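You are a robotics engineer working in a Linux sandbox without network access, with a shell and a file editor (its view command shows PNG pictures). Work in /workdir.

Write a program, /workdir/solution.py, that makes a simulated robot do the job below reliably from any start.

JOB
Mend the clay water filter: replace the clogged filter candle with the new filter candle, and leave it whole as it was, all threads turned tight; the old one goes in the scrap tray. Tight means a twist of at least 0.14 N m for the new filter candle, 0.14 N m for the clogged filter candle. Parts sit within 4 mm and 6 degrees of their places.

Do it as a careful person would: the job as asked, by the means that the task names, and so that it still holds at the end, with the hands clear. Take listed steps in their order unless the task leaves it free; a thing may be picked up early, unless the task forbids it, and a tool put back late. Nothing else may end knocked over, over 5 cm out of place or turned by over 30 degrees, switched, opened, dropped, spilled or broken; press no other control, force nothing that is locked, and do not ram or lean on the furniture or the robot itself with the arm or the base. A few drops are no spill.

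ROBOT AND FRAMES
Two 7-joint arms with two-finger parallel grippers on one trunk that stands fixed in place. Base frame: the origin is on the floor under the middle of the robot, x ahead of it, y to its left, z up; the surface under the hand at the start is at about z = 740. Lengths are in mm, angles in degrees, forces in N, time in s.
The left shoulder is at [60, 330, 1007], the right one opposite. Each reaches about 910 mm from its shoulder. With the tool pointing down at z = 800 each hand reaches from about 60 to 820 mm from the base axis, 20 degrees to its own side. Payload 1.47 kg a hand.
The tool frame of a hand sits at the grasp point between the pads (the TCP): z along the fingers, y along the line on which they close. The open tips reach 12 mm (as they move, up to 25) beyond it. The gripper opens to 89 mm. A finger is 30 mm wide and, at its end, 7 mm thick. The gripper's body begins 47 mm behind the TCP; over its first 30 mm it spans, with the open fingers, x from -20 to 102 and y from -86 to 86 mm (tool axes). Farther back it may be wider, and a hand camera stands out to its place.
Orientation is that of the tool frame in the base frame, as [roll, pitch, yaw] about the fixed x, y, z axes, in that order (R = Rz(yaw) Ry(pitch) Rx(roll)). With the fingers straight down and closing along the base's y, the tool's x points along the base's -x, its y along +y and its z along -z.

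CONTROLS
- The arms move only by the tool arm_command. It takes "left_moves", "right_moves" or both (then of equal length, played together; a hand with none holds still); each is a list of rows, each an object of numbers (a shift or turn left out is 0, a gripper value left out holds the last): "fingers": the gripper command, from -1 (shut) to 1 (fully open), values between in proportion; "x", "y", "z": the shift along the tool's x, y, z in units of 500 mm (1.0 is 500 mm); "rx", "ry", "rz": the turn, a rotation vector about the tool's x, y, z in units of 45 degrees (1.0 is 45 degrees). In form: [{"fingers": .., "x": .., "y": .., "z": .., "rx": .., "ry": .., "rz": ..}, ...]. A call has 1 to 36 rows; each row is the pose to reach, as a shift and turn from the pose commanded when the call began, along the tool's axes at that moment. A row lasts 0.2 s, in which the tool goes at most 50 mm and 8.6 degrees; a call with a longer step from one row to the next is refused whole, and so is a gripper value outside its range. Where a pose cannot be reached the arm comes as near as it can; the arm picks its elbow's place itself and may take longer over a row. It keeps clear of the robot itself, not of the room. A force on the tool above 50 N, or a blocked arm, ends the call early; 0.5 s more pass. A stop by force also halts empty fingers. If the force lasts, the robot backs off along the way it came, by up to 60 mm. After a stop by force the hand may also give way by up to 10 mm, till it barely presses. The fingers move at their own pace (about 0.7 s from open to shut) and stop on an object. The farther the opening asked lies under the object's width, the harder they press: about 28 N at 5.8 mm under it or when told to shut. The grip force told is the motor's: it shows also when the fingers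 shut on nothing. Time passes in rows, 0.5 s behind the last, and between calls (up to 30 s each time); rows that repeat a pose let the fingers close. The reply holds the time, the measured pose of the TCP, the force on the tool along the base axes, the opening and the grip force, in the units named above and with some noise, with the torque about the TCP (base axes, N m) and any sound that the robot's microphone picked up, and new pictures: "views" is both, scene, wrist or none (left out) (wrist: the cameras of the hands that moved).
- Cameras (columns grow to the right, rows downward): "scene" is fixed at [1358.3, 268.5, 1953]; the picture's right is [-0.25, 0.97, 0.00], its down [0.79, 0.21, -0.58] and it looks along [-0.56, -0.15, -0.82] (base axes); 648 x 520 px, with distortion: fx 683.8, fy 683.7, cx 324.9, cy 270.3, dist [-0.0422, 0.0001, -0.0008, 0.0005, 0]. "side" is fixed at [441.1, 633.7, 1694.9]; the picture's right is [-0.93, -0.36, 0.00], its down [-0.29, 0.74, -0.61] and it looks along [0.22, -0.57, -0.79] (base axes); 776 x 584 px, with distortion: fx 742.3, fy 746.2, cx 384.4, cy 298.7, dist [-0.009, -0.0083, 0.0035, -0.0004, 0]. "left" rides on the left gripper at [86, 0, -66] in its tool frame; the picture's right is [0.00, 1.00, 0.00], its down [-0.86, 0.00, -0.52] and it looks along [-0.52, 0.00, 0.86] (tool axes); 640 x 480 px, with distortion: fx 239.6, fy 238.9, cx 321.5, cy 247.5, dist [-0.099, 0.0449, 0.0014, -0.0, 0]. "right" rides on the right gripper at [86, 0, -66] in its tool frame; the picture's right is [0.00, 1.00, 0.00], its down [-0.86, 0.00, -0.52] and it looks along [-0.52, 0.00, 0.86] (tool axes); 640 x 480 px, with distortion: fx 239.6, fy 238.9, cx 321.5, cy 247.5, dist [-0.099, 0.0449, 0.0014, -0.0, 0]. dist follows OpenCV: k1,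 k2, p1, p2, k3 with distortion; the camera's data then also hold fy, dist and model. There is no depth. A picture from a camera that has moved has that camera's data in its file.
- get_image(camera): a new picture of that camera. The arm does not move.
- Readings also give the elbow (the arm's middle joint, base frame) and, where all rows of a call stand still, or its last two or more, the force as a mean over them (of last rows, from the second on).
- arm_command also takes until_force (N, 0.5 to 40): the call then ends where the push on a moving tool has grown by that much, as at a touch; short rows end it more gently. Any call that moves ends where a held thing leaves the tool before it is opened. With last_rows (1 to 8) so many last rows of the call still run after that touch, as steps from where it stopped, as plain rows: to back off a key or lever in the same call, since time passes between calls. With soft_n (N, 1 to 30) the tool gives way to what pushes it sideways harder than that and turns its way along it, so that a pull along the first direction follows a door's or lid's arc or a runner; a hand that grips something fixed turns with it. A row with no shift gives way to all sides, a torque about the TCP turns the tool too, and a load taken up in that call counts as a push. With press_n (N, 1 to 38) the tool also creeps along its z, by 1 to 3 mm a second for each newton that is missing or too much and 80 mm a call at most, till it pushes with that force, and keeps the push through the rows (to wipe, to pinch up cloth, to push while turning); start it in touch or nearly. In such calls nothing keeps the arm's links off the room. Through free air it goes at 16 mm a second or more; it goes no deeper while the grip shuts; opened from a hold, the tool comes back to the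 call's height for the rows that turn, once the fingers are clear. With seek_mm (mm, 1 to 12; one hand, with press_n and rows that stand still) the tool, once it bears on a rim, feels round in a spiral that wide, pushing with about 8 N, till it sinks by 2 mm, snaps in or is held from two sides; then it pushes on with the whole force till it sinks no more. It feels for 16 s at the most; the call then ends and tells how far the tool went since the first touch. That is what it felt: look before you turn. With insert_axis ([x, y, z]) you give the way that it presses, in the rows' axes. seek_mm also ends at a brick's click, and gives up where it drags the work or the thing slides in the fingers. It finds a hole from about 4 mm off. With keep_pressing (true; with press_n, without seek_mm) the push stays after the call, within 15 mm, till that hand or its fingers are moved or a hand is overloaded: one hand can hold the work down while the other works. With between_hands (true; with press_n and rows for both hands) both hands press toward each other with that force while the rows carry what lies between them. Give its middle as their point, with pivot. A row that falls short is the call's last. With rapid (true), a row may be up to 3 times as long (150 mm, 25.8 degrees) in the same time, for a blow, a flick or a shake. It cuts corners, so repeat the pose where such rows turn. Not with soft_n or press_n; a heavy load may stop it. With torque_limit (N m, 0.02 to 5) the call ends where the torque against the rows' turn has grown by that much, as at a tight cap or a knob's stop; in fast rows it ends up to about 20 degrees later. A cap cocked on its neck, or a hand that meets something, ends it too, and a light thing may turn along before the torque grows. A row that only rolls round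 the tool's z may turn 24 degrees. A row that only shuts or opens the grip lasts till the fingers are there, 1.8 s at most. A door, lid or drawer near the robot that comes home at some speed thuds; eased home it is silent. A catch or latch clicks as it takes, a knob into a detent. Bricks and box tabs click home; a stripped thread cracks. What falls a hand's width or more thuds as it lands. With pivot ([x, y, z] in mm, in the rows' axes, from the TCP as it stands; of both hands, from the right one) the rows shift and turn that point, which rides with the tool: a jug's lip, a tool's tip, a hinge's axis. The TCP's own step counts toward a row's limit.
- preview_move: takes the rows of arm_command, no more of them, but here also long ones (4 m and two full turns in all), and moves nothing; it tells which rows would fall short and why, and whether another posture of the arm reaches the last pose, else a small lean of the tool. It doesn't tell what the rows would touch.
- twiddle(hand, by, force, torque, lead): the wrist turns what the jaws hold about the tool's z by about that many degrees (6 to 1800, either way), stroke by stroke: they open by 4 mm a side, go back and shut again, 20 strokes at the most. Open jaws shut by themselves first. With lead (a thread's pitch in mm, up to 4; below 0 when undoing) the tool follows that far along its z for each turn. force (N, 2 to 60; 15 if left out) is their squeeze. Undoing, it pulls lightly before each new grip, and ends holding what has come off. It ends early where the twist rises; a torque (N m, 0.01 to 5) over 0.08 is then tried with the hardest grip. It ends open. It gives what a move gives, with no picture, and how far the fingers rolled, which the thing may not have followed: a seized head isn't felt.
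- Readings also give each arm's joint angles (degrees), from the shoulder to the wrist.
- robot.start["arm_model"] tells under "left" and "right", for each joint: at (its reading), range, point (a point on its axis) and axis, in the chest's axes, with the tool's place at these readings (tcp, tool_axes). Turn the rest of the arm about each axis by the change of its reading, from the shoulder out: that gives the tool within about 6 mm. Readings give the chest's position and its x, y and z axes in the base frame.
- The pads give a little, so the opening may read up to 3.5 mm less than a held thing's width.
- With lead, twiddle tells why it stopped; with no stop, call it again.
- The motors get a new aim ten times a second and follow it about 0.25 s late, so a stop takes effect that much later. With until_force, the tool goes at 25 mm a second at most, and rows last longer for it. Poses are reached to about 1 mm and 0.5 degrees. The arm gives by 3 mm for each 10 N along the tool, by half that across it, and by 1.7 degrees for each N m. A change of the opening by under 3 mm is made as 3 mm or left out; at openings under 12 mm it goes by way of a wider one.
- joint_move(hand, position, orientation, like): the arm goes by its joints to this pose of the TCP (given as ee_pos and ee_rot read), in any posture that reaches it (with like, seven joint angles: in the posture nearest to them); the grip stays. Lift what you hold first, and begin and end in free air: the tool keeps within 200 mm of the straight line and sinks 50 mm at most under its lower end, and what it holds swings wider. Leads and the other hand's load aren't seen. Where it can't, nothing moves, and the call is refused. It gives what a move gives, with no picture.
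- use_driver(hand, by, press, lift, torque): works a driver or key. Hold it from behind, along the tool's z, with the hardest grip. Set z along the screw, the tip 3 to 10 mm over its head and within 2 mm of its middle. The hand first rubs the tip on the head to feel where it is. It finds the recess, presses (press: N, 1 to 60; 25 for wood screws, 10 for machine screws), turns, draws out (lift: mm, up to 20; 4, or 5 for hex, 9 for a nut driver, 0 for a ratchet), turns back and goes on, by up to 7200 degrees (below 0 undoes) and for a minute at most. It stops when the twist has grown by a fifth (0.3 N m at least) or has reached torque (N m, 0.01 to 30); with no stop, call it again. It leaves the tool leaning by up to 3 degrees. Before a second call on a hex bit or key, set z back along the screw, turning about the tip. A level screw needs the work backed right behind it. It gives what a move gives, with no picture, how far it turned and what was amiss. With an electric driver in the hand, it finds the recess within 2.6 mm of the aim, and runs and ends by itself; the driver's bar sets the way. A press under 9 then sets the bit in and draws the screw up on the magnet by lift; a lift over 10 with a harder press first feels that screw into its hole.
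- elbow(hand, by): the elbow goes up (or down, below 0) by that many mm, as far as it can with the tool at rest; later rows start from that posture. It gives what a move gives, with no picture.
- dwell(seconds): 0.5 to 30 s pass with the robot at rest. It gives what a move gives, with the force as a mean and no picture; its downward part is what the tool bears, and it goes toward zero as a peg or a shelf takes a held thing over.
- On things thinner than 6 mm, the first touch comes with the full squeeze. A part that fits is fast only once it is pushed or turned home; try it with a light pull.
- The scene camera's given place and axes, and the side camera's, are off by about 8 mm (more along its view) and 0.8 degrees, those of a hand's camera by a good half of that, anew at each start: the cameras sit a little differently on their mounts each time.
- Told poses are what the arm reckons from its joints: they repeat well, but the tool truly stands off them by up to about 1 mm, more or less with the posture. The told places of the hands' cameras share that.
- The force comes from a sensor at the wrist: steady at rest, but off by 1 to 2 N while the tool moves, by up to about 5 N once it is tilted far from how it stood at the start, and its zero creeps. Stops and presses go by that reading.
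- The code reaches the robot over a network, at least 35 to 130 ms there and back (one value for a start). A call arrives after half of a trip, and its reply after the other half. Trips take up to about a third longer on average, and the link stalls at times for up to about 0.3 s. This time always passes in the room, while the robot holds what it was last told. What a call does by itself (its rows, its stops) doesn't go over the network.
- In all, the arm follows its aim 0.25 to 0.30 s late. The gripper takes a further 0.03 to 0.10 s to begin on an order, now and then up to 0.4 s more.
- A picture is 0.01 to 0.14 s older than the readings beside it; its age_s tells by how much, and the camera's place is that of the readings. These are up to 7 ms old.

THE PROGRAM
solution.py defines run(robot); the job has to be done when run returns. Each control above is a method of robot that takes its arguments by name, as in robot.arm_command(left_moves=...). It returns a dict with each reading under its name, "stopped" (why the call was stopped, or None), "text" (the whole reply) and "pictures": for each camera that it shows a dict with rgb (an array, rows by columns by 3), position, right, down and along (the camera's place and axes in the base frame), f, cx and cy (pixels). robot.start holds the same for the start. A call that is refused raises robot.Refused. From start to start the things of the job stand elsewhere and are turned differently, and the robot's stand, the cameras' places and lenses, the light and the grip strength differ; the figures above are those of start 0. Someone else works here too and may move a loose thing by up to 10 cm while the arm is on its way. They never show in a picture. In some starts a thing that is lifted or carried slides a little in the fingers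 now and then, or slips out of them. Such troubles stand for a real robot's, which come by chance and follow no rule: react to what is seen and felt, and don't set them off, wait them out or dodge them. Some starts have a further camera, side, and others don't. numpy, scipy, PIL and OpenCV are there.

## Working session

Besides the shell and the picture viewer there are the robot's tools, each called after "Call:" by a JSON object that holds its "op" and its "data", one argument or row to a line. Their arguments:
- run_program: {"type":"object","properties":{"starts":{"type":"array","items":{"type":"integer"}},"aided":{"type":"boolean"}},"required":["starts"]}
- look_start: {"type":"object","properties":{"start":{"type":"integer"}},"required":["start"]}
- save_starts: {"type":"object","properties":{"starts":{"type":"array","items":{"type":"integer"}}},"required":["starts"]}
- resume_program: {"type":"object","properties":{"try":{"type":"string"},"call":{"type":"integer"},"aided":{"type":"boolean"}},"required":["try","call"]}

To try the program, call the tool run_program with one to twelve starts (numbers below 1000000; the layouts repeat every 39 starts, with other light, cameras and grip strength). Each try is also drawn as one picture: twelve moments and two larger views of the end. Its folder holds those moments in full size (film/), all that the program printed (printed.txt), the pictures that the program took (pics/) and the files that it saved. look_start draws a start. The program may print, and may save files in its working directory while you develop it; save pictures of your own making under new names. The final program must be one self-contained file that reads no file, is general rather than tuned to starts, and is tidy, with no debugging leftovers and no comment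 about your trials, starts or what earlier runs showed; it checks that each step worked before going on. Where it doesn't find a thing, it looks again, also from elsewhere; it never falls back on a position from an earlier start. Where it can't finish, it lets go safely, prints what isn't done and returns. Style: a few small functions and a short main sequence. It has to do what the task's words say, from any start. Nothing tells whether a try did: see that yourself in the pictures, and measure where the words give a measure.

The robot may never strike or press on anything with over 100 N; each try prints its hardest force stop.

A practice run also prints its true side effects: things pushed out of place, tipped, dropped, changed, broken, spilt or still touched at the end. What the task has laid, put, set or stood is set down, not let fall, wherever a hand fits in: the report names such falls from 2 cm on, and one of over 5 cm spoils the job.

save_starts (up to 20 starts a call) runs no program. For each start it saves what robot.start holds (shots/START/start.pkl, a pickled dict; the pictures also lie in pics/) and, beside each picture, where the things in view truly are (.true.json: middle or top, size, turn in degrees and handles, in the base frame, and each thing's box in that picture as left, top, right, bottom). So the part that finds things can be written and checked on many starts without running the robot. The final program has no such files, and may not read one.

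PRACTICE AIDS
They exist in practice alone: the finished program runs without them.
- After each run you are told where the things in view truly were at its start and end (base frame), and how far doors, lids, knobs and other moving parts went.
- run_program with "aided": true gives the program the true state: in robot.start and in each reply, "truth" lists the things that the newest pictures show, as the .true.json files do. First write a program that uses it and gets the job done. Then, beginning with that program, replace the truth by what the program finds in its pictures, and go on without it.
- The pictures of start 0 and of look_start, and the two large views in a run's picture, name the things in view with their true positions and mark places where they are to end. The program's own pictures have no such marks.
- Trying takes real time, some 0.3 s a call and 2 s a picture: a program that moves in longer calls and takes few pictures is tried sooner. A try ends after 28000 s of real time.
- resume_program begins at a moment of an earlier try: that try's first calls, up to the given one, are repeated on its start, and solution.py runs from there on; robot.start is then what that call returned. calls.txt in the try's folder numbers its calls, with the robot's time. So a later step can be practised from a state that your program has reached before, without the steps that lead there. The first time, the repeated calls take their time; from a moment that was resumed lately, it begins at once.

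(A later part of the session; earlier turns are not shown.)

Call:
{"op": "run_program", "data": {
  "starts": [0,1,5,7,8,9,10,11],
  "aided": true
}}

```text
start 0: the program ran to its end; ended at 303 s after 229 calls; force stops 0; side effects: none; picture: runs/012_start0/film.png
truly, at the start (base frame, mm): clay lid middle [630.0, -50.0, 903.0], turned -90.0 degrees; new filter candle middle [676.0, -210.0, 766.0], turned -133.0 degrees; scrap top [515.0, 170.0, 744.0], turned -90.0 degrees; scrap tray middle [515.0, 170.0, 754.0], turned -90.0 degrees; candle block middle [520.0, -240.0, 749.0], turned -90.0 degrees; upper filter jar middle [630.0, -50.0, 808.0], turned -90.0 degrees
truly, at the end (base frame, mm): filter sieve middle [689.0, 213.0, 757.0], turned -94.0 degrees; clay lid middle [721.0, 431.0, 775.0], turned -94.0 degrees; new filter candle middle [676.0, -210.0, 766.0], turned -133.0 degrees; clogged filter candle middle [630.0, -50.0, 809.0], turned -90.0 degrees; scrap top [515.0, 170.0, 744.0], turned -90.0 degrees; leaflet middle [940.0, 259.0, 873.0], turned -103.0 degrees; scrap tray middle [515.0, 170.0, 754.0], turned -90.0 degrees; candle block middle [520.0, -240.0, 749.0], turned -90.0 degrees
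11 ['8l:fastup:slide3', '10l:fastup:OUT']

start 1: the program ran to its end; ended at 322 s after 252 calls; force stops 0; side effects: none; picture: runs/012_start1/film.png
truly, at the start (base frame, mm): clay lid middle [580.0, 0.0, 903.0], turned -90.0 degrees; new filter candle middle [510.0, -263.0, 766.0], turned 27.0 degrees; scrap top [465.0, 220.0, 744.0], turned -90.0 degrees; scrap tray middle [465.0, 220.0, 754.0], turned -90.0 degrees; candle block middle [470.0, -190.0, 749.0], turned -90.0 degrees; upper filter jar middle [580.0, 0.0, 808.0], turned -90.0 degrees
truly, at the end (base frame, mm): filter sieve middle [664.0, 211.0, 757.0], turned -97.0 degrees; clay lid middle [624.0, 427.0, 775.0], turned -92.0 degrees; new filter candle middle [510.0, -263.0, 766.0], turned 27.0 degrees; clogged filter candle middle [580.0, 0.0, 809.0], turned -90.0 degrees; scrap top [465.0, 220.0, 744.0], turned -90.0 degrees; scrap tray middle [465.0, 220.0, 754.0], turned -90.0 degrees; upper filter jar middle [580.0, 0.0, 808.0], turned -90.0 degrees; leaflet middle [861.0, 353.0, 873.0], turned -85.0 degrees; candle block middle [470.0, -190.0, 749.0], turned -90.0 degrees
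12 ['3s:lift:slide25']

start 5: the program ran to its end; ended at 308 s after 232 calls; force stops 0; side effects: none; picture: runs/012_start5/film.png
truly, at the start (base frame, mm): clay lid middle [580.0, 0.0, 903.0], turned -90.0 degrees; new filter candle middle [440.0, -304.0, 766.0], turned -107.0 degrees; scrap top [465.0, 220.0, 744.0], turned -90.0 degrees; scrap tray middle [465.0, 220.0, 754.0], turned -90.0 degrees; candle block middle [470.0, -190.0, 749.0], turned -90.0 degrees; upper filter jar middle [580.0, 0.0, 808.0], turned -90.0 degrees
truly, at the end (base frame, mm): filter sieve middle [638.0, 230.0, 757.0], turned -91.0 degrees; clay lid middle [650.0, 445.0, 775.0], turned -91.0 degrees; new filter candle middle [440.0, -304.0, 766.0], turned -107.0 degrees; clogged filter candle middle [580.0, 0.0, 809.0], turned -90.0 degrees; scrap top [465.0, 220.0, 744.0], turned -90.0 degrees; leaflet middle [870.0, 272.0, 873.0], turned -94.0 degrees; scrap tray middle [465.0, 220.0, 754.0], turned -90.0 degrees; candle block middle [470.0, -190.0, 749.0], turned -90.0 degrees
11 []

start 7: the program ran to its end; ended at 305 s after 184 calls; force stops 0; side effects: none; picture: runs/012_start7/film.png
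truly, at the start (base frame, mm): clay lid middle [580.0, 50.0, 903.0], turned -90.0 degrees; new filter candle middle [461.0, -258.0, 766.0], turned 79.0 degrees; scrap top [465.0, 270.0, 744.0], turned -90.0 degrees; scrap tray middle [465.0, 270.0, 754.0], turned -90.0 degrees; upper filter jar middle [580.0, 50.0, 808.0], turned -90.0 degrees; candle block middle [470.0, -140.0, 749.0], turned -90.0 degrees
truly, at the end (base frame, mm): filter sieve middle [568.0, 51.0, 883.0], turned -93.0 degrees; clay lid middle [415.0, 2.0, 780.0], turned -108.0 degrees; new filter candle middle [461.0, -258.0, 766.0], turned 79.0 degrees; scrap top [465.0, 270.0, 744.0], turned -90.0 degrees; upper filter jar middle [582.0, 51.0, 808.0], turned -90.0 degrees; candle block middle [470.0, -140.0, 749.0], turned -90.0 degrees; scrap tray middle [465.0, 270.0, 754.0], turned -90.0 degrees
Setback: the lid met something before it was down.
Setback: the lid is nowhere to be seen.
Setback: the lid is nowhere to be seen.
Setback: the lid is nowhere to be seen.
Setback: the sieve is nowhere to be seen.
Setback: the sieve is nowhere to be seen.
Setback: the sieve is nowhere to be seen.
Setback: the sieve is nowhere to be seen.
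4 ['1l:take:the lid is nowhere to be seen', '4l:fastup:slide4']

start 8: the program ran to its end; ended at 309 s after 241 calls; force stops 0; side effects: none; picture: runs/012_start8/film.png
truly, at the start (base frame, mm): clay lid middle [580.0, -50.0, 903.0], turned -90.0 degrees; new filter candle middle [588.0, -227.0, 766.0], turned -30.0 degrees; scrap top [465.0, 170.0, 744.0], turned -90.0 degrees; candle block middle [470.0, -240.0, 749.0], turned -90.0 degrees; upper filter jar middle [580.0, -50.0, 808.0], turned -90.0 degrees; scrap tray middle [465.0, 170.0, 754.0], turned -90.0 degrees
truly, at the end (base frame, mm): filter sieve middle [636.0, 161.0, 757.0], turned -87.0 degrees; clay lid middle [607.0, 368.0, 775.0], turned -90.0 degrees; new filter candle middle [588.0, -227.0, 766.0], turned -30.0 degrees; clogged filter candle middle [580.0, -50.0, 809.0], turned -90.0 degrees; scrap top [465.0, 170.0, 744.0], turned -90.0 degrees; leaflet middle [859.0, 311.0, 873.0], turned -82.0 degrees; scrap tray middle [465.0, 170.0, 754.0], turned -90.0 degrees; candle block middle [470.0, -240.0, 749.0], turned -90.0 degrees; upper filter jar middle [580.0, -50.0, 808.0], turned -90.0 degrees
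Setback: the lid slipped out of the fingers.
11 []

start 9: the program ran to its end; ended at 321 s after 251 calls; force stops 0; side effects: none; picture: runs/012_start9/film.png
truly, at the start (base frame, mm): clay lid middle [580.0, 50.0, 903.0], turned -90.0 degrees; new filter candle middle [501.0, -271.0, 766.0], turned -53.0 degrees; scrap top [465.0, 270.0, 744.0], turned -90.0 degrees; scrap tray middle [465.0, 270.0, 754.0], turned -90.0 degrees; upper filter jar middle [580.0, 50.0, 808.0], turned -90.0 degrees
truly, at the end (base frame, mm): filter sieve middle [653.0, 268.0, 757.0], turned -90.0 degrees; clay lid middle [633.0, 476.0, 775.0], turned -91.0 degrees; new filter candle middle [501.0, -271.0, 766.0], turned -53.0 degrees; clogged filter candle middle [580.0, 50.0, 809.0], turned -90.0 degrees; scrap top [465.0, 270.0, 744.0], turned -90.0 degrees; scrap tray middle [465.0, 270.0, 754.0], turned -90.0 degrees; upper filter jar middle [580.0, 50.0, 808.0], turned -90.0 degrees; leaflet middle [881.0, 417.0, 873.0], turned -96.0 degrees; candle block middle [574.0, -188.0, 749.0], turned -52.0 degrees
12 ['1l:lift:slide18', '11l:down:slide6']

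start 10: the program ran to its end; ended at 311 s after 229 calls; force stops 0; side effects: none; picture: runs/012_start10/film.png
truly, at the start (base frame, mm): clay lid middle [580.0, 0.0, 903.0], turned -90.0 degrees; new filter candle middle [499.0, -241.0, 766.0], turned -93.0 degrees; scrap top [465.0, 220.0, 744.0], turned -90.0 degrees; candle block middle [605.0, -222.0, 749.0], turned -84.0 degrees; upper filter jar middle [580.0, 0.0, 808.0], turned -90.0 degrees; scrap tray middle [465.0, 220.0, 754.0], turned -90.0 degrees
truly, at the end (base frame, mm): filter sieve middle [639.0, 217.0, 757.0], turned -92.0 degrees; clay lid middle [700.0, 494.0, 775.0], turned -94.0 degrees; new filter candle middle [499.0, -241.0, 766.0], turned -93.0 degrees; clogged filter candle middle [580.0, 0.0, 809.0], turned -90.0 degrees; scrap top [465.0, 220.0, 744.0], turned -90.0 degrees; leaflet middle [932.0, 218.0, 873.0], turned -96.0 degrees; scrap tray middle [465.0, 220.0, 754.0], turned -90.0 degrees; candle block middle [605.0, -222.0, 749.0], turned -84.0 degrees
11 ['4l:fastup:OUT']

start 11: the program ran to its end; ended at 320 s after 223 calls; force stops 0; side effects: none; picture: runs/012_start11/film.png
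truly, at the start (base frame, mm): clay lid middle [580.0, 50.0, 903.0], turned -90.0 degrees; new filter candle middle [529.0, -241.0, 766.0], turned -49.0 degrees; scrap top [465.0, 270.0, 744.0], turned -90.0 degrees; scrap tray middle [465.0, 270.0, 754.0], turned -90.0 degrees; candle block middle [437.0, -129.0, 749.0], turned -116.0 degrees; upper filter jar middle [580.0, 50.0, 808.0], turned -90.0 degrees
truly, at the end (base frame, mm): filter sieve middle [574.0, 276.0, 774.0], turned -38.0 degrees; clay lid middle [702.0, 516.0, 775.0], turned -91.0 degrees; new filter candle middle [529.0, -241.0, 766.0], turned -49.0 degrees; clogged filter candle middle [580.0, 50.0, 809.0], turned -90.0 degrees; scrap top [462.0, 270.0, 744.0], turned -90.0 degrees; leaflet middle [854.0, 273.0, 873.0], turned -106.0 degrees; scrap tray middle [462.0, 270.0, 754.0], turned -90.0 degrees; candle block middle [437.0, -129.0, 749.0], turned -116.0 degrees
Setback: the sieve met something before it was down.
Setback: the sieve is nowhere to be seen.
Setback: the sieve does not stay in sight.
Setback: the sieve does not stay in sight.
8 ['3s:lift:slide23']
```

```bash
cd /workdir/dev; ls; wc -l p1_vision.py p2_motion.py p3_job.py; cat build.sh; cat p1_vision.py
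```

```text
base.py
build.sh
ds.py
e1.py
ed.py
fing.py
geo.py
list.py
m1.png
m2.png
mock.py
mont.py
p1_old.py
p1_vision.py
p2_motion.py
p3_job.py
ref.npy
sol.py
t1.py
t10.py
t11.py
t12.py
t13.py
t14.py
t2.py
t3.py
t4.py
t5.py
t6.py
t7.py
t8.py
t9.py
tail.py
x1.py
x2.py
x3.py
z.png
z2.png
  320 p1_vision.py
  229 p2_motion.py
  388 p3_job.py
  937 total
#!/bin/bash
cd /workdir/dev
cat p1_vision.py p2_motion.py p3_job.py > sol.py
if [ "$1" = final ]; then cp sol.py ../solution.py; else cat sol.py tail.py $1 > ../solution.py; fi
python3 -m py_compile ../solution.py && wc -l sol.py
"""Replace the filter candle of a clay water filter.

Lengths are in mm, angles in degrees, forces in N. A pose is a 4 x 4 matrix in the base frame.
"""
from contextlib import suppress
from itertools import product

import numpy as np
from scipy.ndimage import distance_transform_edt, gaussian_filter1d, map_coordinates, median_filter
from scipy.spatial.transform import Rotation

TABLE = 740.0
BENCH = np.stack(np.meshgrid(np.arange(250.0, 950, 10), np.arange(-750.0, 800, 10), [TABLE], indexing="ij"), -1)[:, :, 0]
BLOCK_TOP, CANDLE_SEAT, SIEVE_SEAT, LID_SEAT = 18, 32, 121, 128  # heights above the bench
THREAD = 9  # how far a candle sinks as it is screwed in
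TIGHT = 0.2  # N m
STROKE = 300  # the turn that the wrist makes in one grip
OPEN, CANDLE_GAP = 89.0, 66.0  # openings of the fingers
REACH = 640  # from the shoulder to the wrist, with the arm almost stretched


# ---------------------------------------------------------------- geometry

def pose(place=(0, 0, 0), axes=np.eye(3)):
    result = np.eye(4)
    result[:3, :3], result[:3, 3] = axes, place
    return result


def turn(axes, *angles):
    """Rotation about the moving axes that are named, one after the other."""
    return Rotation.from_euler(axes.upper(), angles if len(angles) > 1 else angles[0], degrees=True).as_matrix()


def apply(frame, points):
    return np.asarray(points, float) @ frame[:3, :3].T + frame[:3, 3]


def nudge(frame, step):
    """The frame shifted along and turned about its own axes by six numbers."""
    return frame @ pose(step[:3], Rotation.from_rotvec(step[3:], degrees=True).as_matrix())


def raised(frame, height):
    return pose((0, 0, height)) @ frame


def down(yaw, tilt=0.0):
    """The axes of a hand that points down with its camera toward yaw; tilt swings the fingers that way."""
    return turn("zxy", yaw, 180, tilt)


def offset(start, goal):
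    """The six numbers that nudge start to goal."""
    change = inverse(start) @ goal
    return np.concatenate([change[:3, 3], Rotation.from_matrix(change[:3, :3]).as_rotvec(degrees=True)])


def glide(start, goal, pace=40.0, spin=0.0):
    """Evenly spaced poses from start to goal, which turn by spin about the vertical on the way."""
    shift, rest = (goal - start)[:3, 3], offset(pose(axes=turn("z", spin)) @ start, goal) * (0, 0, 0, 1, 1, 1)
    count = int(max(length(shift) / pace, np.hypot(spin, length(rest)) / 7.5)) + 1
    return [pose(start[:3, 3] + share * shift, turn("z", share * spin) @ nudge(start, share * rest)[:3, :3])
            for share in np.linspace(0, 1, count + 1)[1:]]


def heading(vector):
    return float(np.degrees(np.arctan2(vector[1], vector[0])))


def wrap(angle):
    return (angle + 180) % 360 - 180


def length(vector):
    return np.linalg.norm(vector, axis=-1)


inverse = np.linalg.inv


# ---------------------------------------------------------------- pictures

class Shot:
    """A picture, the pose of its camera, and the hand that may hide a part of it."""

    def __init__(self, picture, camera=None, tool=None, gap=0.0, load=None):
        self.picture, self.tool, self.gap, self.load = picture, tool, gap, load
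        axes = np.column_stack([picture[key] for key in ("right", "down", "along")])
        self.camera = pose(picture["position"], axes) if camera is None else camera
        rgb = np.asarray(picture["rgb"], np.float32) + 4
        red, green, blue = np.moveaxis(np.log(rgb), 2, 0)
        r, b = red - green, blue - green
        self.channels = {  # each rises by about 1 from the bench's wood to the thing
            "clay": (rgb[..., 0] - rgb[..., 1]) / 40,
            "green": (rgb[..., 1] - rgb[..., [0, 2]].max(-1)) / 45,
            "blue": (b - r) / 0.8, "unblue": (r - b) / 0.8,
            "white": rgb[..., 2] / 80,
            "ochre": (-b - 1.2 * abs(r - 0.3)) / 0.5,
            "pine": (green - 2 * b - 1.5 * abs(r - 0.1)) / 0.4,
            "dark": -rgb.mean(axis=2) / 80,
            "r": r, "b": b, "light": green}

    def pixels(self, points):
        local = apply(inverse(self.camera), points)
        depth = np.maximum(local[..., 2], 1.0)
        x, y = np.clip(local[..., 0] / depth, -3, 3), np.clip(local[..., 1] / depth, -3, 3)
        k1, k2, p1, p2, k3 = self.picture.get("dist", np.zeros(5))
        rr = x * x + y * y
        scale = 1 + rr * (k1 + rr * (k2 + rr * k3))
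        u = x * scale + 2 * p1 * x * y + p2 * (rr + 2 * x * x)
        v = y * scale + p1 * (rr + 2 * y * y) + 2 * p2 * x * y
        f = self.picture["f"]
        return np.stack([self.picture["cx"] + f * u, self.picture["cy"] + self.picture.get("fy", f) * v], -1)

    def shows(self, points):
        """Which points are in the picture and not behind the camera's own gripper or its load."""
        rows, columns = self.channels["r"].shape
        pixels = self.pixels(points)
        seen = ((pixels > 3) & (pixels < [columns - 4, rows - 4])).all(-1)
        if self.tool is not None:
            eye = apply(inverse(self.tool), self.camera[:3, 3])
            rays = apply(inverse(self.tool), points) - eye
            for x in (-16, 0, 16):
                share = (x - eye[0]) / np.minimum(rays[..., 0], -1e-6)
                y, z = abs(eye[1] + share * rays[..., 1]), eye[2] + share * rays[..., 2]
                finger = (z < tip_reach(self.gap) + 2) & (y > self.gap / 2 - 2) & (y < self.gap / 2 + 12 + np.maximum(-15 - z, 0) * 2)
                seen &= ~((share < 1) & (finger | (z < -40)))
            for distance in range(60, 200, 20) if self.load else ():
                seen &= self.load.distance(apply(self.tool, eye + rays * (distance / length(rays))[..., None])) > 2
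        return seen

    def sample(self, channel, pixels):
        return map_coordinates(self.channels[channel], [pixels[..., 1], pixels[..., 0]], order=1, mode="nearest")

    def plan(self, channel, xs, ys, z):
        """The channel on a level grid at height z, NaN where that is hidden."""
        points = np.stack(np.broadcast_arrays(xs[:, None], ys[None, :], z), -1)
        return np.where(self.shows(points), self.sample(channel, self.pixels(points)), np.nan)


def tip_reach(gap):
    """How far the finger tips reach beyond the TCP at this opening."""
    return 25.0 - 13.5 * (gap / 89.0) ** 2.4


# ---------------------------------------------------------------- outlines
# An outline function takes the eye's place in the thing's own frame and lists its edges:
# (a chain of points, a point on the side where the channel is higher, the channel).

def arc(radius, z, middle=0.0, half=180.0, count=48):
    angles = np.radians(np.linspace(middle - half, middle + half, count + 1))
    return np.column_stack([radius * np.cos(angles), radius * np.sin(angles), np.full(count + 1, z)])


def line(start, end, count):
    return np.linspace(start, end, count + 1)


def box_edges(half_x, half_y, corner, z, channel):
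    sides = [line((s * half_x, corner - half_y, z), (s * half_x, half_y - corner, z), 8) for s in (-1, 1)]
    sides += [line((corner - half_x, s * half_y, z), (half_x - corner, s * half_y, z), 8) for s in (-1, 1)]
    return [(side, (0, 0, z), channel) for side in sides]


def end_arc(eye, radius, z, near, count):
    """The part of a cylinder's end circle that faces the eye (near) or faces away from it."""
    half = np.degrees(np.arccos(min(radius / max(length(eye[:2]), 1e-6), 1)))
    if near:
        return arc(radius, z, heading(eye), max(half - 12, 10), count)
    return arc(radius, z, heading(eye) + 180, 168 - half, count)


def cylinder_edges(eye, radius, low, high, top, channel, count):
    """Both flanks of a cylinder from low to high, and the rim (radius, z) of its upper end."""
    half = np.degrees(np.arccos(min(radius / max(length(eye[:2]), 1e-6), 1)))
    inner = (0, 0, (low + high) / 2)
    flanks = zip(arc(radius, low, heading(eye), half, 1), arc(radius, high, heading(eye), half, 1))
    return [(line(a, b, count), inner, channel) for a, b in flanks] + [
        (end_arc(eye, *top, eye[2] < top[1], count), (0, 0, low), channel)]


def candle_outline(eye, channel="white"):
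    """Origin under the middle of the blue base, z up along the body."""
    return cylinder_edges(eye, 25, 16, 76, (23.4, 83), channel, 10) + [
        (end_arc(eye, 25 if eye[2] > 10 else 27, 10, True, 8), (0, 0, 60), "unblue"),
        (end_arc(eye, 27, 0, eye[2] > 0, 8), (0, 0, 60), "blue")]


def old_candle_outline(eye):
    return candle_outline(eye, "ochre")


def lid_outline(eye):
    return [(arc(104.5, 12.3), (0, 0, 12), "clay")]


def jar_outline(eye):
    return [(arc(102.4, 136), (0, 0, 136), "clay")]


def filter_outline(eye):
    """The closed filter as seen aslant from afar."""
    return cylinder_edges(eye, 103, 60, 140, (104, 144), "clay", 16) + [(end_arc(eye, 90, 28, True, 16), (0, 0, 100), "clay")]


def sieve_outline(eye):
    return [(arc(73.5, 4), (0, 0, 4), "white")] + cylinder_edges(eye, 12, 24, 32, (11.5, 34.5), "dark", 4)


def block_outline(eye):
    return box_edges(40, 40, 2, 18, "pine") + [(arc(7.5, 18, count=12), (0, 0, 18), "dark")]


def tray_outline(eye):
    rim, foot = box_edges(80, 60, 15, 28, "green"), box_edges(80, 60, 15, 1, "green")
    facing = eye[0] < -80, eye[0] > 80, eye[1] < -60, eye[1] > 60
    return [low if near else high for high, low, near in zip(rim, foot, facing)]


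FINGER_EDGES = [((-15.2, 44.7, 7.5), (-15.3, 44.7, -19.6), 14), ((-12.2, 44.7, 11.4), (11.8, 44.7, 11.6), 10),
                ((14.7, 47.2, 11.1), (14.7, 50.9, 11.2), 4), ((15.3, 51.7, 7.8), (15.3, 51.7, -1.3), 6),
                ((7.6, 58.3, -2.1), (7.9, 58.2, -22.2), 12), ((7.8, 68.0, -37.4), (7.9, 74.9, -44.7), 10)]
CAMERA_PLACE = np.array([86.0, 0, -66.0])


def fingers_outline(eye):
    """The open fingers in the tool's axes, with the origin at the hand camera."""
    return [(line(a, b, count) * (1, side, 1) - CAMERA_PLACE,
             ((5, side * 48, -12) if a[2] > -30 else (5, side * 60, -40)) - CAMERA_PLACE, "dark")
            for side in (-1, 1) for a, b, count in FINGER_EDGES]


# ---------------------------------------------------------------- finding things

def trace(outline, frame, shot, reach):
    """The outline's visible points, and the pixel, normal and strength of the edge found near each."""
    steps = np.arange(-reach - 2, reach + 2.1, 0.5)
    found = []
    for chain, inner, channel in outline(apply(inverse(frame), shot.camera[:3, 3])):
        points = (chain[1:] + chain[:-1]) / 2
        points *= np.where(np.ptp(length(chain[:, :2])) < 1e-6, [length(chain[0, :2]) / length(points[0, :2])] * 2 + [1], 1)
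        middle = shot.pixels(apply(frame, points))
        normal = np.diff(shot.pixels(apply(frame, chain)), axis=0)[:, ::-1] * (1, -1)
        normal /= np.maximum(length(normal), 1e-9)[:, None]
        normal *= np.sign(((middle - shot.pixels(apply(frame, inner))) * normal).sum(1))[:, None]
        profile = shot.sample(channel, middle[:, None] + steps[:, None] * normal[:, None])
        fall = -gaussian_filter1d(profile, 2.0, order=1, mode="nearest") * 7
        peak = 4 + np.argmax((fall * (1 - 0.4 * (steps / reach) ** 2))[:, 4:-4], axis=1)
        before, at, after = (fall[np.arange(len(peak)), peak + k] for k in (-1, 0, 1))
        offset = steps[peak] + np.clip(0.25 * (after - before) / np.maximum(2 * at - before - after, 1e-6), -0.5, 0.5)
        found.append(np.column_stack([points, middle + offset[:, None] * normal, normal, at])[shot.shows(apply(frame, points))])
    return np.vstack(found)


def fit(outline, guess, shot, slack, about=None, reach=8):
    """Pull the outline onto the picture's edges; slack tells how far it may shift and turn in the frame about.

    Returns the pose and the share of the visible outline that lies on a clear edge.
    """
    def moved(step):
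        return nudge(about, step * slack) @ inverse(about) @ guess

    def errors(step):
        return ((shot.pixels(apply(moved(step), marks[:, :3])) - marks[:, 3:5]) * marks[:, 5:7]).sum(1)

    about = pose(guess[:3, 3]) if about is None else about
    slack, step = np.array(slack, float), np.zeros(6)
    for width in np.geomspace(reach, 2.5, 5):
        marks = trace(outline, moved(step), shot, width)
        clear = marks[:, 7] > 0.25
        for _ in range(4):
            error = errors(step)
            slope = np.column_stack([(errors(step + 0.01 * unit) - error) / 0.01 for unit in np.eye(6)])
            weighted = slope.T * clear / (1 + (error / (0.3 * width)) ** 2) ** 2 * (2.5 / width) ** 2
            step -= np.linalg.solve(weighted @ slope + np.eye(6), weighted @ error + step)
    return moved(step), (clear & (abs(errors(step)) < 1.3)).sum() / max(len(clear), 30)


def search(outline, frames, shot, half, count=4, cell=3.0):
    """The likeliest poses among these frames, shifted over the bench by up to half (in x, in y)."""
    size = np.round(np.array(half) / cell).astype(int)
    margin = int(125 / cell)
    xs, ys = (frames[0][i, 3] + cell * np.arange(-size[i] - margin, size[i] + margin + 1) for i in (0, 1))
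    plans, scores = {}, []

    def view(channel, point):
        key = channel, 3.0 * round(point[2] / 3)
        if key not in plans:
            plans[key] = shot.plan(channel, xs, ys, key[1])
        i, j = margin + np.round((point[:2] - frames[0][:2, 3]) / cell).astype(int)
        return plans[key][i:i + 2 * size[0] + 1, j:j + 2 * size[1] + 1]

    for frame in frames:
        votes = []
        for chain, inner, channel in outline(apply(inverse(frame), shot.camera[:3, 3])):
            for point in chain[1::2]:
                inward = (inner - point) * 5 / length(inner - point)
                votes.append(view(channel, apply(frame, point + inward)) - view(channel, apply(frame, point - inward)))
        scores.append(np.nan_to_num(np.clip(votes, -0.5, 0.8), nan=0.1).mean(0))
    scores, best = np.array(scores), []
    for _ in range(count):
        k, i, j = np.unravel_index(np.argmax(scores), scores.shape)
        best.append(pose([*(np.array([i, j]) - size) * cell, 0]) @ frames[k])
        scores[:, max(i - 4, 0):i + 5, max(j - 4, 0):j + 5] = -1
    return best


def camera_mount(picture, tool):
    """The hand camera's true pose in the tool frame, from where the open fingers show in its picture."""
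    shot, told = Shot(picture), tool @ pose(CAMERA_PLACE)
    shifts = np.array(list(product(np.arange(-18, 19, 1.5), repeat=3)))
    votes = np.zeros(len(shifts))
    for chain, inner, channel in fingers_outline(None):
        for point in chain[1::2]:
            inward = (inner - point) * 4 / length(inner - point)
            inside, outside = (shot.sample(channel, shot.pixels(apply(told, point + side * inward + shifts))) for side in (1, -1))
            votes += np.clip(inside - outside, -0.5, 0.6)
    seen, share = fit(fingers_outline, told @ pose(shifts[np.argmax(votes)]), shot, (4, 4, 4, 0.3, 0.3, 0.3), reach=6)
    return inverse(tool) @ (told @ inverse(seen) if share > 0.5 else np.eye(4)) @ shot.camera
```

```bash
cd /workdir/dev; cat p2_motion.py
```

```text
# ---------------------------------------------------------------- the things on the bench

class Setback(Exception):
    """A step did not work out."""


class Thing:
    """A thing's looks, its bulk (a box with round corners), the ways it can rest, and where it was last seen."""

    def __init__(self, name, outline, half, corner, heights, rests, width=0.0):
        self.name, self.outline, self.rests, self.width = name, outline, rests, width
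        self.half, self.corner, self.heights = np.array(half, float), corner, heights
        self.pose = None

    @property
    def middle(self):
        return apply(self.pose, (0, 0, np.mean(self.heights)))

    def distance(self, points):
        local = apply(inverse(self.pose), points)
        beside = abs(local[..., :2]) - self.half + self.corner
        beside = length(np.maximum(beside, 0)) + np.minimum(beside.max(-1), 0) - self.corner
        beyond = np.maximum(self.heights[0] - local[..., 2], local[..., 2] - self.heights[1])
        return np.hypot(np.maximum(beside, 0), np.maximum(beyond, 0)) + np.minimum(np.maximum(beside, beyond), 0)

    def spot(self, shot, around=None, half=(130, 130)):
        """Update the pose from this picture, searching if the thing has moved. Tells whether it shows."""
        def settle(guess):
            yaw = 0.01 if self.corner == self.half[0] and guess[2, 2] > 0.8 else 10
            level = fit(self.outline, guess, shot, (10, 10, 0.5, 0.3, 0.3, yaw))
            askew = fit(self.outline, level[0], shot, (10, 10, 8, 5, 5, yaw)) if self.width and 0.3 < level[1] < 0.6 else level
            return askew if askew[1] > level[1] + 0.2 else level

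        fits = [] if self.pose is None else [settle(self.pose)]
        if not fits or fits[0][1] < 0.7:
            place = pose((*(self.middle if around is None else around)[:2], TABLE))
            fits += [settle(guess) for guess in search(self.outline, [place @ rest for rest in self.rests], shot, half)]
        found, share = max(fits, key=lambda result: result[1])
        if share > 0.5:
            self.pose = found
        return share > 0.5


def level_rests(heights, yaws=(0,)):
    return [pose((0, 0, height), turn("z", yaw)) for height in heights for yaw in yaws]


def candle(name, outline):
    lying = [pose((0, 0, 26.2), turn("zy", yaw, 91.4)) @ pose((0, 0, -37)) for yaw in range(0, 360, 15)]
    return Thing(name, outline, (27, 27), 27, (-12, 86), level_rests((BLOCK_TOP, CANDLE_SEAT)) + lying, 49.5)


# ---------------------------------------------------------------- the hands

def hand_spheres(gap):
    """The hand's bulk as spheres (x, y, z, radius) in the tool frame."""
    y, z = gap / 2, tip_reach(gap)
    half = [(x, y + 3.5, z - back, 3.5) for x in (-11.5, 0, 11.5) for back in (3.5, 15, 30)]
    half += [(0, y + 7, z - 20, 7), (0, y + 7, z - 33, 8), (0, y + 14, z - 50, 14), (0, y + 26, -60, 17),
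             (0, 25, -77, 30), (-42, 10, -84, 17), (-42, 10, -105, 17), (92, 6, -79, 26), (55, 0, -95, 20),
             (0, 0, -100, 40), (0, 0, -145, 48), (0, 0, -195, 50), (0, 0, -250, 58)]
    return np.vstack([half, np.array(half) * (1, -1, 1, 1)])


class Hand:
    """One arm with its gripper and camera. things are what it has to keep clear of."""

    def __init__(self, robot, side, readings, things):
        self.robot, self.side, self.readings, self.things = robot, side, readings, things
        self.sign = 1 if side == "left" else -1
        self.shoulder = np.add(readings["chest position"], readings["arm_model"][side]["point"][0])
        self.mount = camera_mount(readings["pictures"][side], self.tool)
        self.held = self.in_hand = None

    def read(self, name):
        return np.array(self.readings[f"{self.side}_{name}"], float)

    @property
    def tool(self):
        return pose(self.read("ee_pos"), turn("zyx", *self.read("ee_rot")[::-1]))

    @property
    def gap(self):
        return float(self.read("finger_gap"))

    def look(self):
        picture = self.robot.get_image(camera=self.side)["pictures"][self.side]
        return Shot(picture, self.tool @ self.mount, self.tool, self.gap, self.held)

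    def bearing(self, point):
        return heading(point - self.shoulder)

    def stretch(self, tool, shift=0.0):
        """The distance from the shoulder to the wrist at this tool pose."""
        flange = apply(tool, (0, 0, -247)) + shift - self.shoulder
        return np.hypot(flange @ tool[:3, 2], length(flange @ tool[:3, :2]) - 76)

    def within_reach(self, tool):
        while self.stretch(tool) > REACH:
            tool = pose(turn("z", self.bearing(tool[:3, 3])) @ (-2, 0, 0)) @ tool
        return tool

    def clearance(self, tools, gap, but=None, loaded=False):
        """How near the hand (and its load, if loaded) comes to the bench or to a thing at these poses."""
        spheres = hand_spheres(gap)
        if any((tool[:3, 2] @ turn("z", self.bearing(tool[:3, 3])))[0] > 0.45 for tool in tools):
            spheres = np.vstack([spheres, (-76, -35, -247, 48), (-76, 35, -247, 48)])  # the wrist hangs under the hand
        if loaded and self.held:
            rims = np.vstack([arc(self.held.corner, z, count=16) for z in self.held.heights])
            spheres = np.vstack([spheres, np.column_stack([apply(self.in_hand, rims), np.zeros(len(rims))])])
        points = np.array([apply(tool, spheres[:, :3]) for tool in tools])
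        others = [thing for thing in self.things if thing.pose is not None and thing not in (self.held, but)]
        return (np.min([points[..., 2] - TABLE] + [thing.distance(points) for thing in others], axis=0) - spheres[:, 3]).min()

    def rows(self, steps):
        return {f"{self.side}_moves": [dict(zip(("x", "y", "z", "rx", "ry", "rz"), map(float, step)))
                                       for step in np.divide(steps, (500, 500, 500, 45, 45, 45))]}

    def play(self, steps, gap=None, **options):
        """One call of the arm: steps are offsets from the pose that it was last told. Tells why it stopped, if so."""
        moves = self.rows(steps)
        if gap is not None:
            moves[f"{self.side}_moves"][0]["fingers"] = gap / OPEN * 2 - 1
        try:
            self.readings.update(self.robot.arm_command(**moves, **options))
        except self.robot.Refused as refusal:
            raise Setback(f"a move was refused ({refusal})") from None
        if self.held:
            self.held.pose = self.tool @ self.in_hand
            if self.gap < self.held.width - 12:
                lost, self.held = self.held, None
                raise Setback(f"the {lost.name} slipped out of the fingers")
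        return self.readings["stopped"]

    def set_gap(self, gap):
        if abs(gap - self.gap) > 3:
            self.play([np.zeros(6)], gap)

    def follow(self, path, gap=None, **options):
        """Go along the poses. Tells whether a touch ended that early."""
        path = [self.within_reach(tool) for tool in path]
        for first in range(0, len(path), 22):
            part = path[first:first + 22] + path[-1:] * (first + 22 >= len(path))
            stopped = self.play([offset(self.tool, tool) for tool in part], gap, **options)
            if stopped and options:
                return True
            if stopped or length(offset(self.tool, part[-1])) > 12:
                raise Setback(f"the {self.side} hand could not get where it should")
        return False

    def move(self, goal, pace=30.0, **options):
        return self.follow(glide(self.tool, goal, pace), **options)

    def route(self, goal, gap):
        """Up, across as low as the things allow, and down, turning the way that the wrist's range permits."""
        start, twist = self.tool, self.sign * self.read("joint angles")[6]
        bearings = [self.bearing(tool[:3, 3]) for tool in (start, goal)]
        swings = [heading(tool[:3, 1]) + 90 - bearing for tool, bearing in zip((start, goal), bearings)]
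        spin = bearings[1] + wrap(swings[1]) - bearings[0] - twist - wrap(swings[0] - twist)
        for height in max(start[2, 3], goal[2, 3]) + np.arange(0, 330, 15):
            lifted, hover = (raised(tool, height - tool[2, 3]) for tool in (start, goal))
            across = [self.within_reach(tool) for tool in glide(lifted, hover, spin=spin)]
            if self.clearance([lifted] + across, max(gap, self.gap), loaded=True) > 15:
                return glide(start, lifted) + across + glide(hover, goal)
        raise Setback("there is no free way for the hand")

    def travel(self, goal, gap=None):
        self.follow(self.route(goal, gap or self.gap), gap)

    def reaches(self, goal):
        """Whether the arm can follow its route to this pose."""
        steps = np.array([offset(self.tool, tool) for tool in self.route(goal, self.gap)])
        for step, before in zip(steps[1:, 3:], steps[:, 3:]):
            if length(step - before) > 180:
                step *= 1 - 360 / length(step)
        reply = self.robot.preview_move(**self.rows(steps[::-1][::len(steps) // 36 + 1][::-1]))
        return self.stretch(goal) < REACH and not any("fall short" in key for key in reply)

    def clear_above(self, tool, gap):
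        """The pose, raised as far as it takes to be well clear of everything."""
        while self.clearance([self.within_reach(tool)], gap, loaded=True) < 16:
            tool = raised(tool, 5)
        return tool

    def rest(self):
        self.travel(pose(self.shoulder + (290, 0, 50), down(0)), None if self.held else OPEN)

    def take(self, thing, grip, gap):
        """Close in on the grip along the fingers, and shut them on the thing."""
        self.set_gap(gap)
        self.travel(grip @ pose((0, 0, -35)))
        for _ in range(2):
            if self.move(grip, 6, until_force=6) and length(offset(self.tool, grip)[:3]) > 3:
                raise Setback(f"the fingers met something on their way to the {thing.name}")
            if length(offset(self.tool, grip)[:3]) < 1:
                break
        self.free_force = self.read("wrist_force")
        self.shut_on(thing)
        self.in_hand = pose(offset(self.tool, grip)[:3] * (1, 0, 1)) @ inverse(grip) @ thing.pose

    def shut_on(self, thing):
        self.in_hand = inverse(self.tool) @ thing.pose
        self.set_gap(0)
        if abs(self.gap - thing.width) > 4:
            raise Setback(f"the fingers missed the {thing.name}")
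        self.held = thing

    def check_hold(self):
        """See how the held thing sits between the fingers now."""
        shot = self.look()
        shot.load = None
        guesses = [nudge(self.tool, (x, 0, z, 0, 0, 0)) @ self.in_hand for x, z in ((0, 0), (0, 8), (8, 0), (-8, 0))]
        fits = [fit(self.held.outline, guess, shot, (4, 0.3, 4, 0.2, 2, 0.2), self.tool, 12) for guess in guesses]
        found, share = max(fits, key=lambda result: result[1] + 0.1 * (result is fits[0]))
        if share > 0.45:
            self.held.pose, self.in_hand = found, inverse(self.tool) @ found

    def touch_down(self, goal):
        """Sink to the goal, or a little past it, until the load bears on something. Tells how far above the goal."""
        if not self.move(raised(goal, -10), 2.5, until_force=3.5):
            raise Setback(f"the {self.held.name} found nothing to stand on")
        return self.tool[2, 3] - goal[2, 3]

    def release(self, gap=OPEN):
        self.held = None
        self.set_gap(gap)
        self.move(self.tool @ pose((0, 0, -55)))
```

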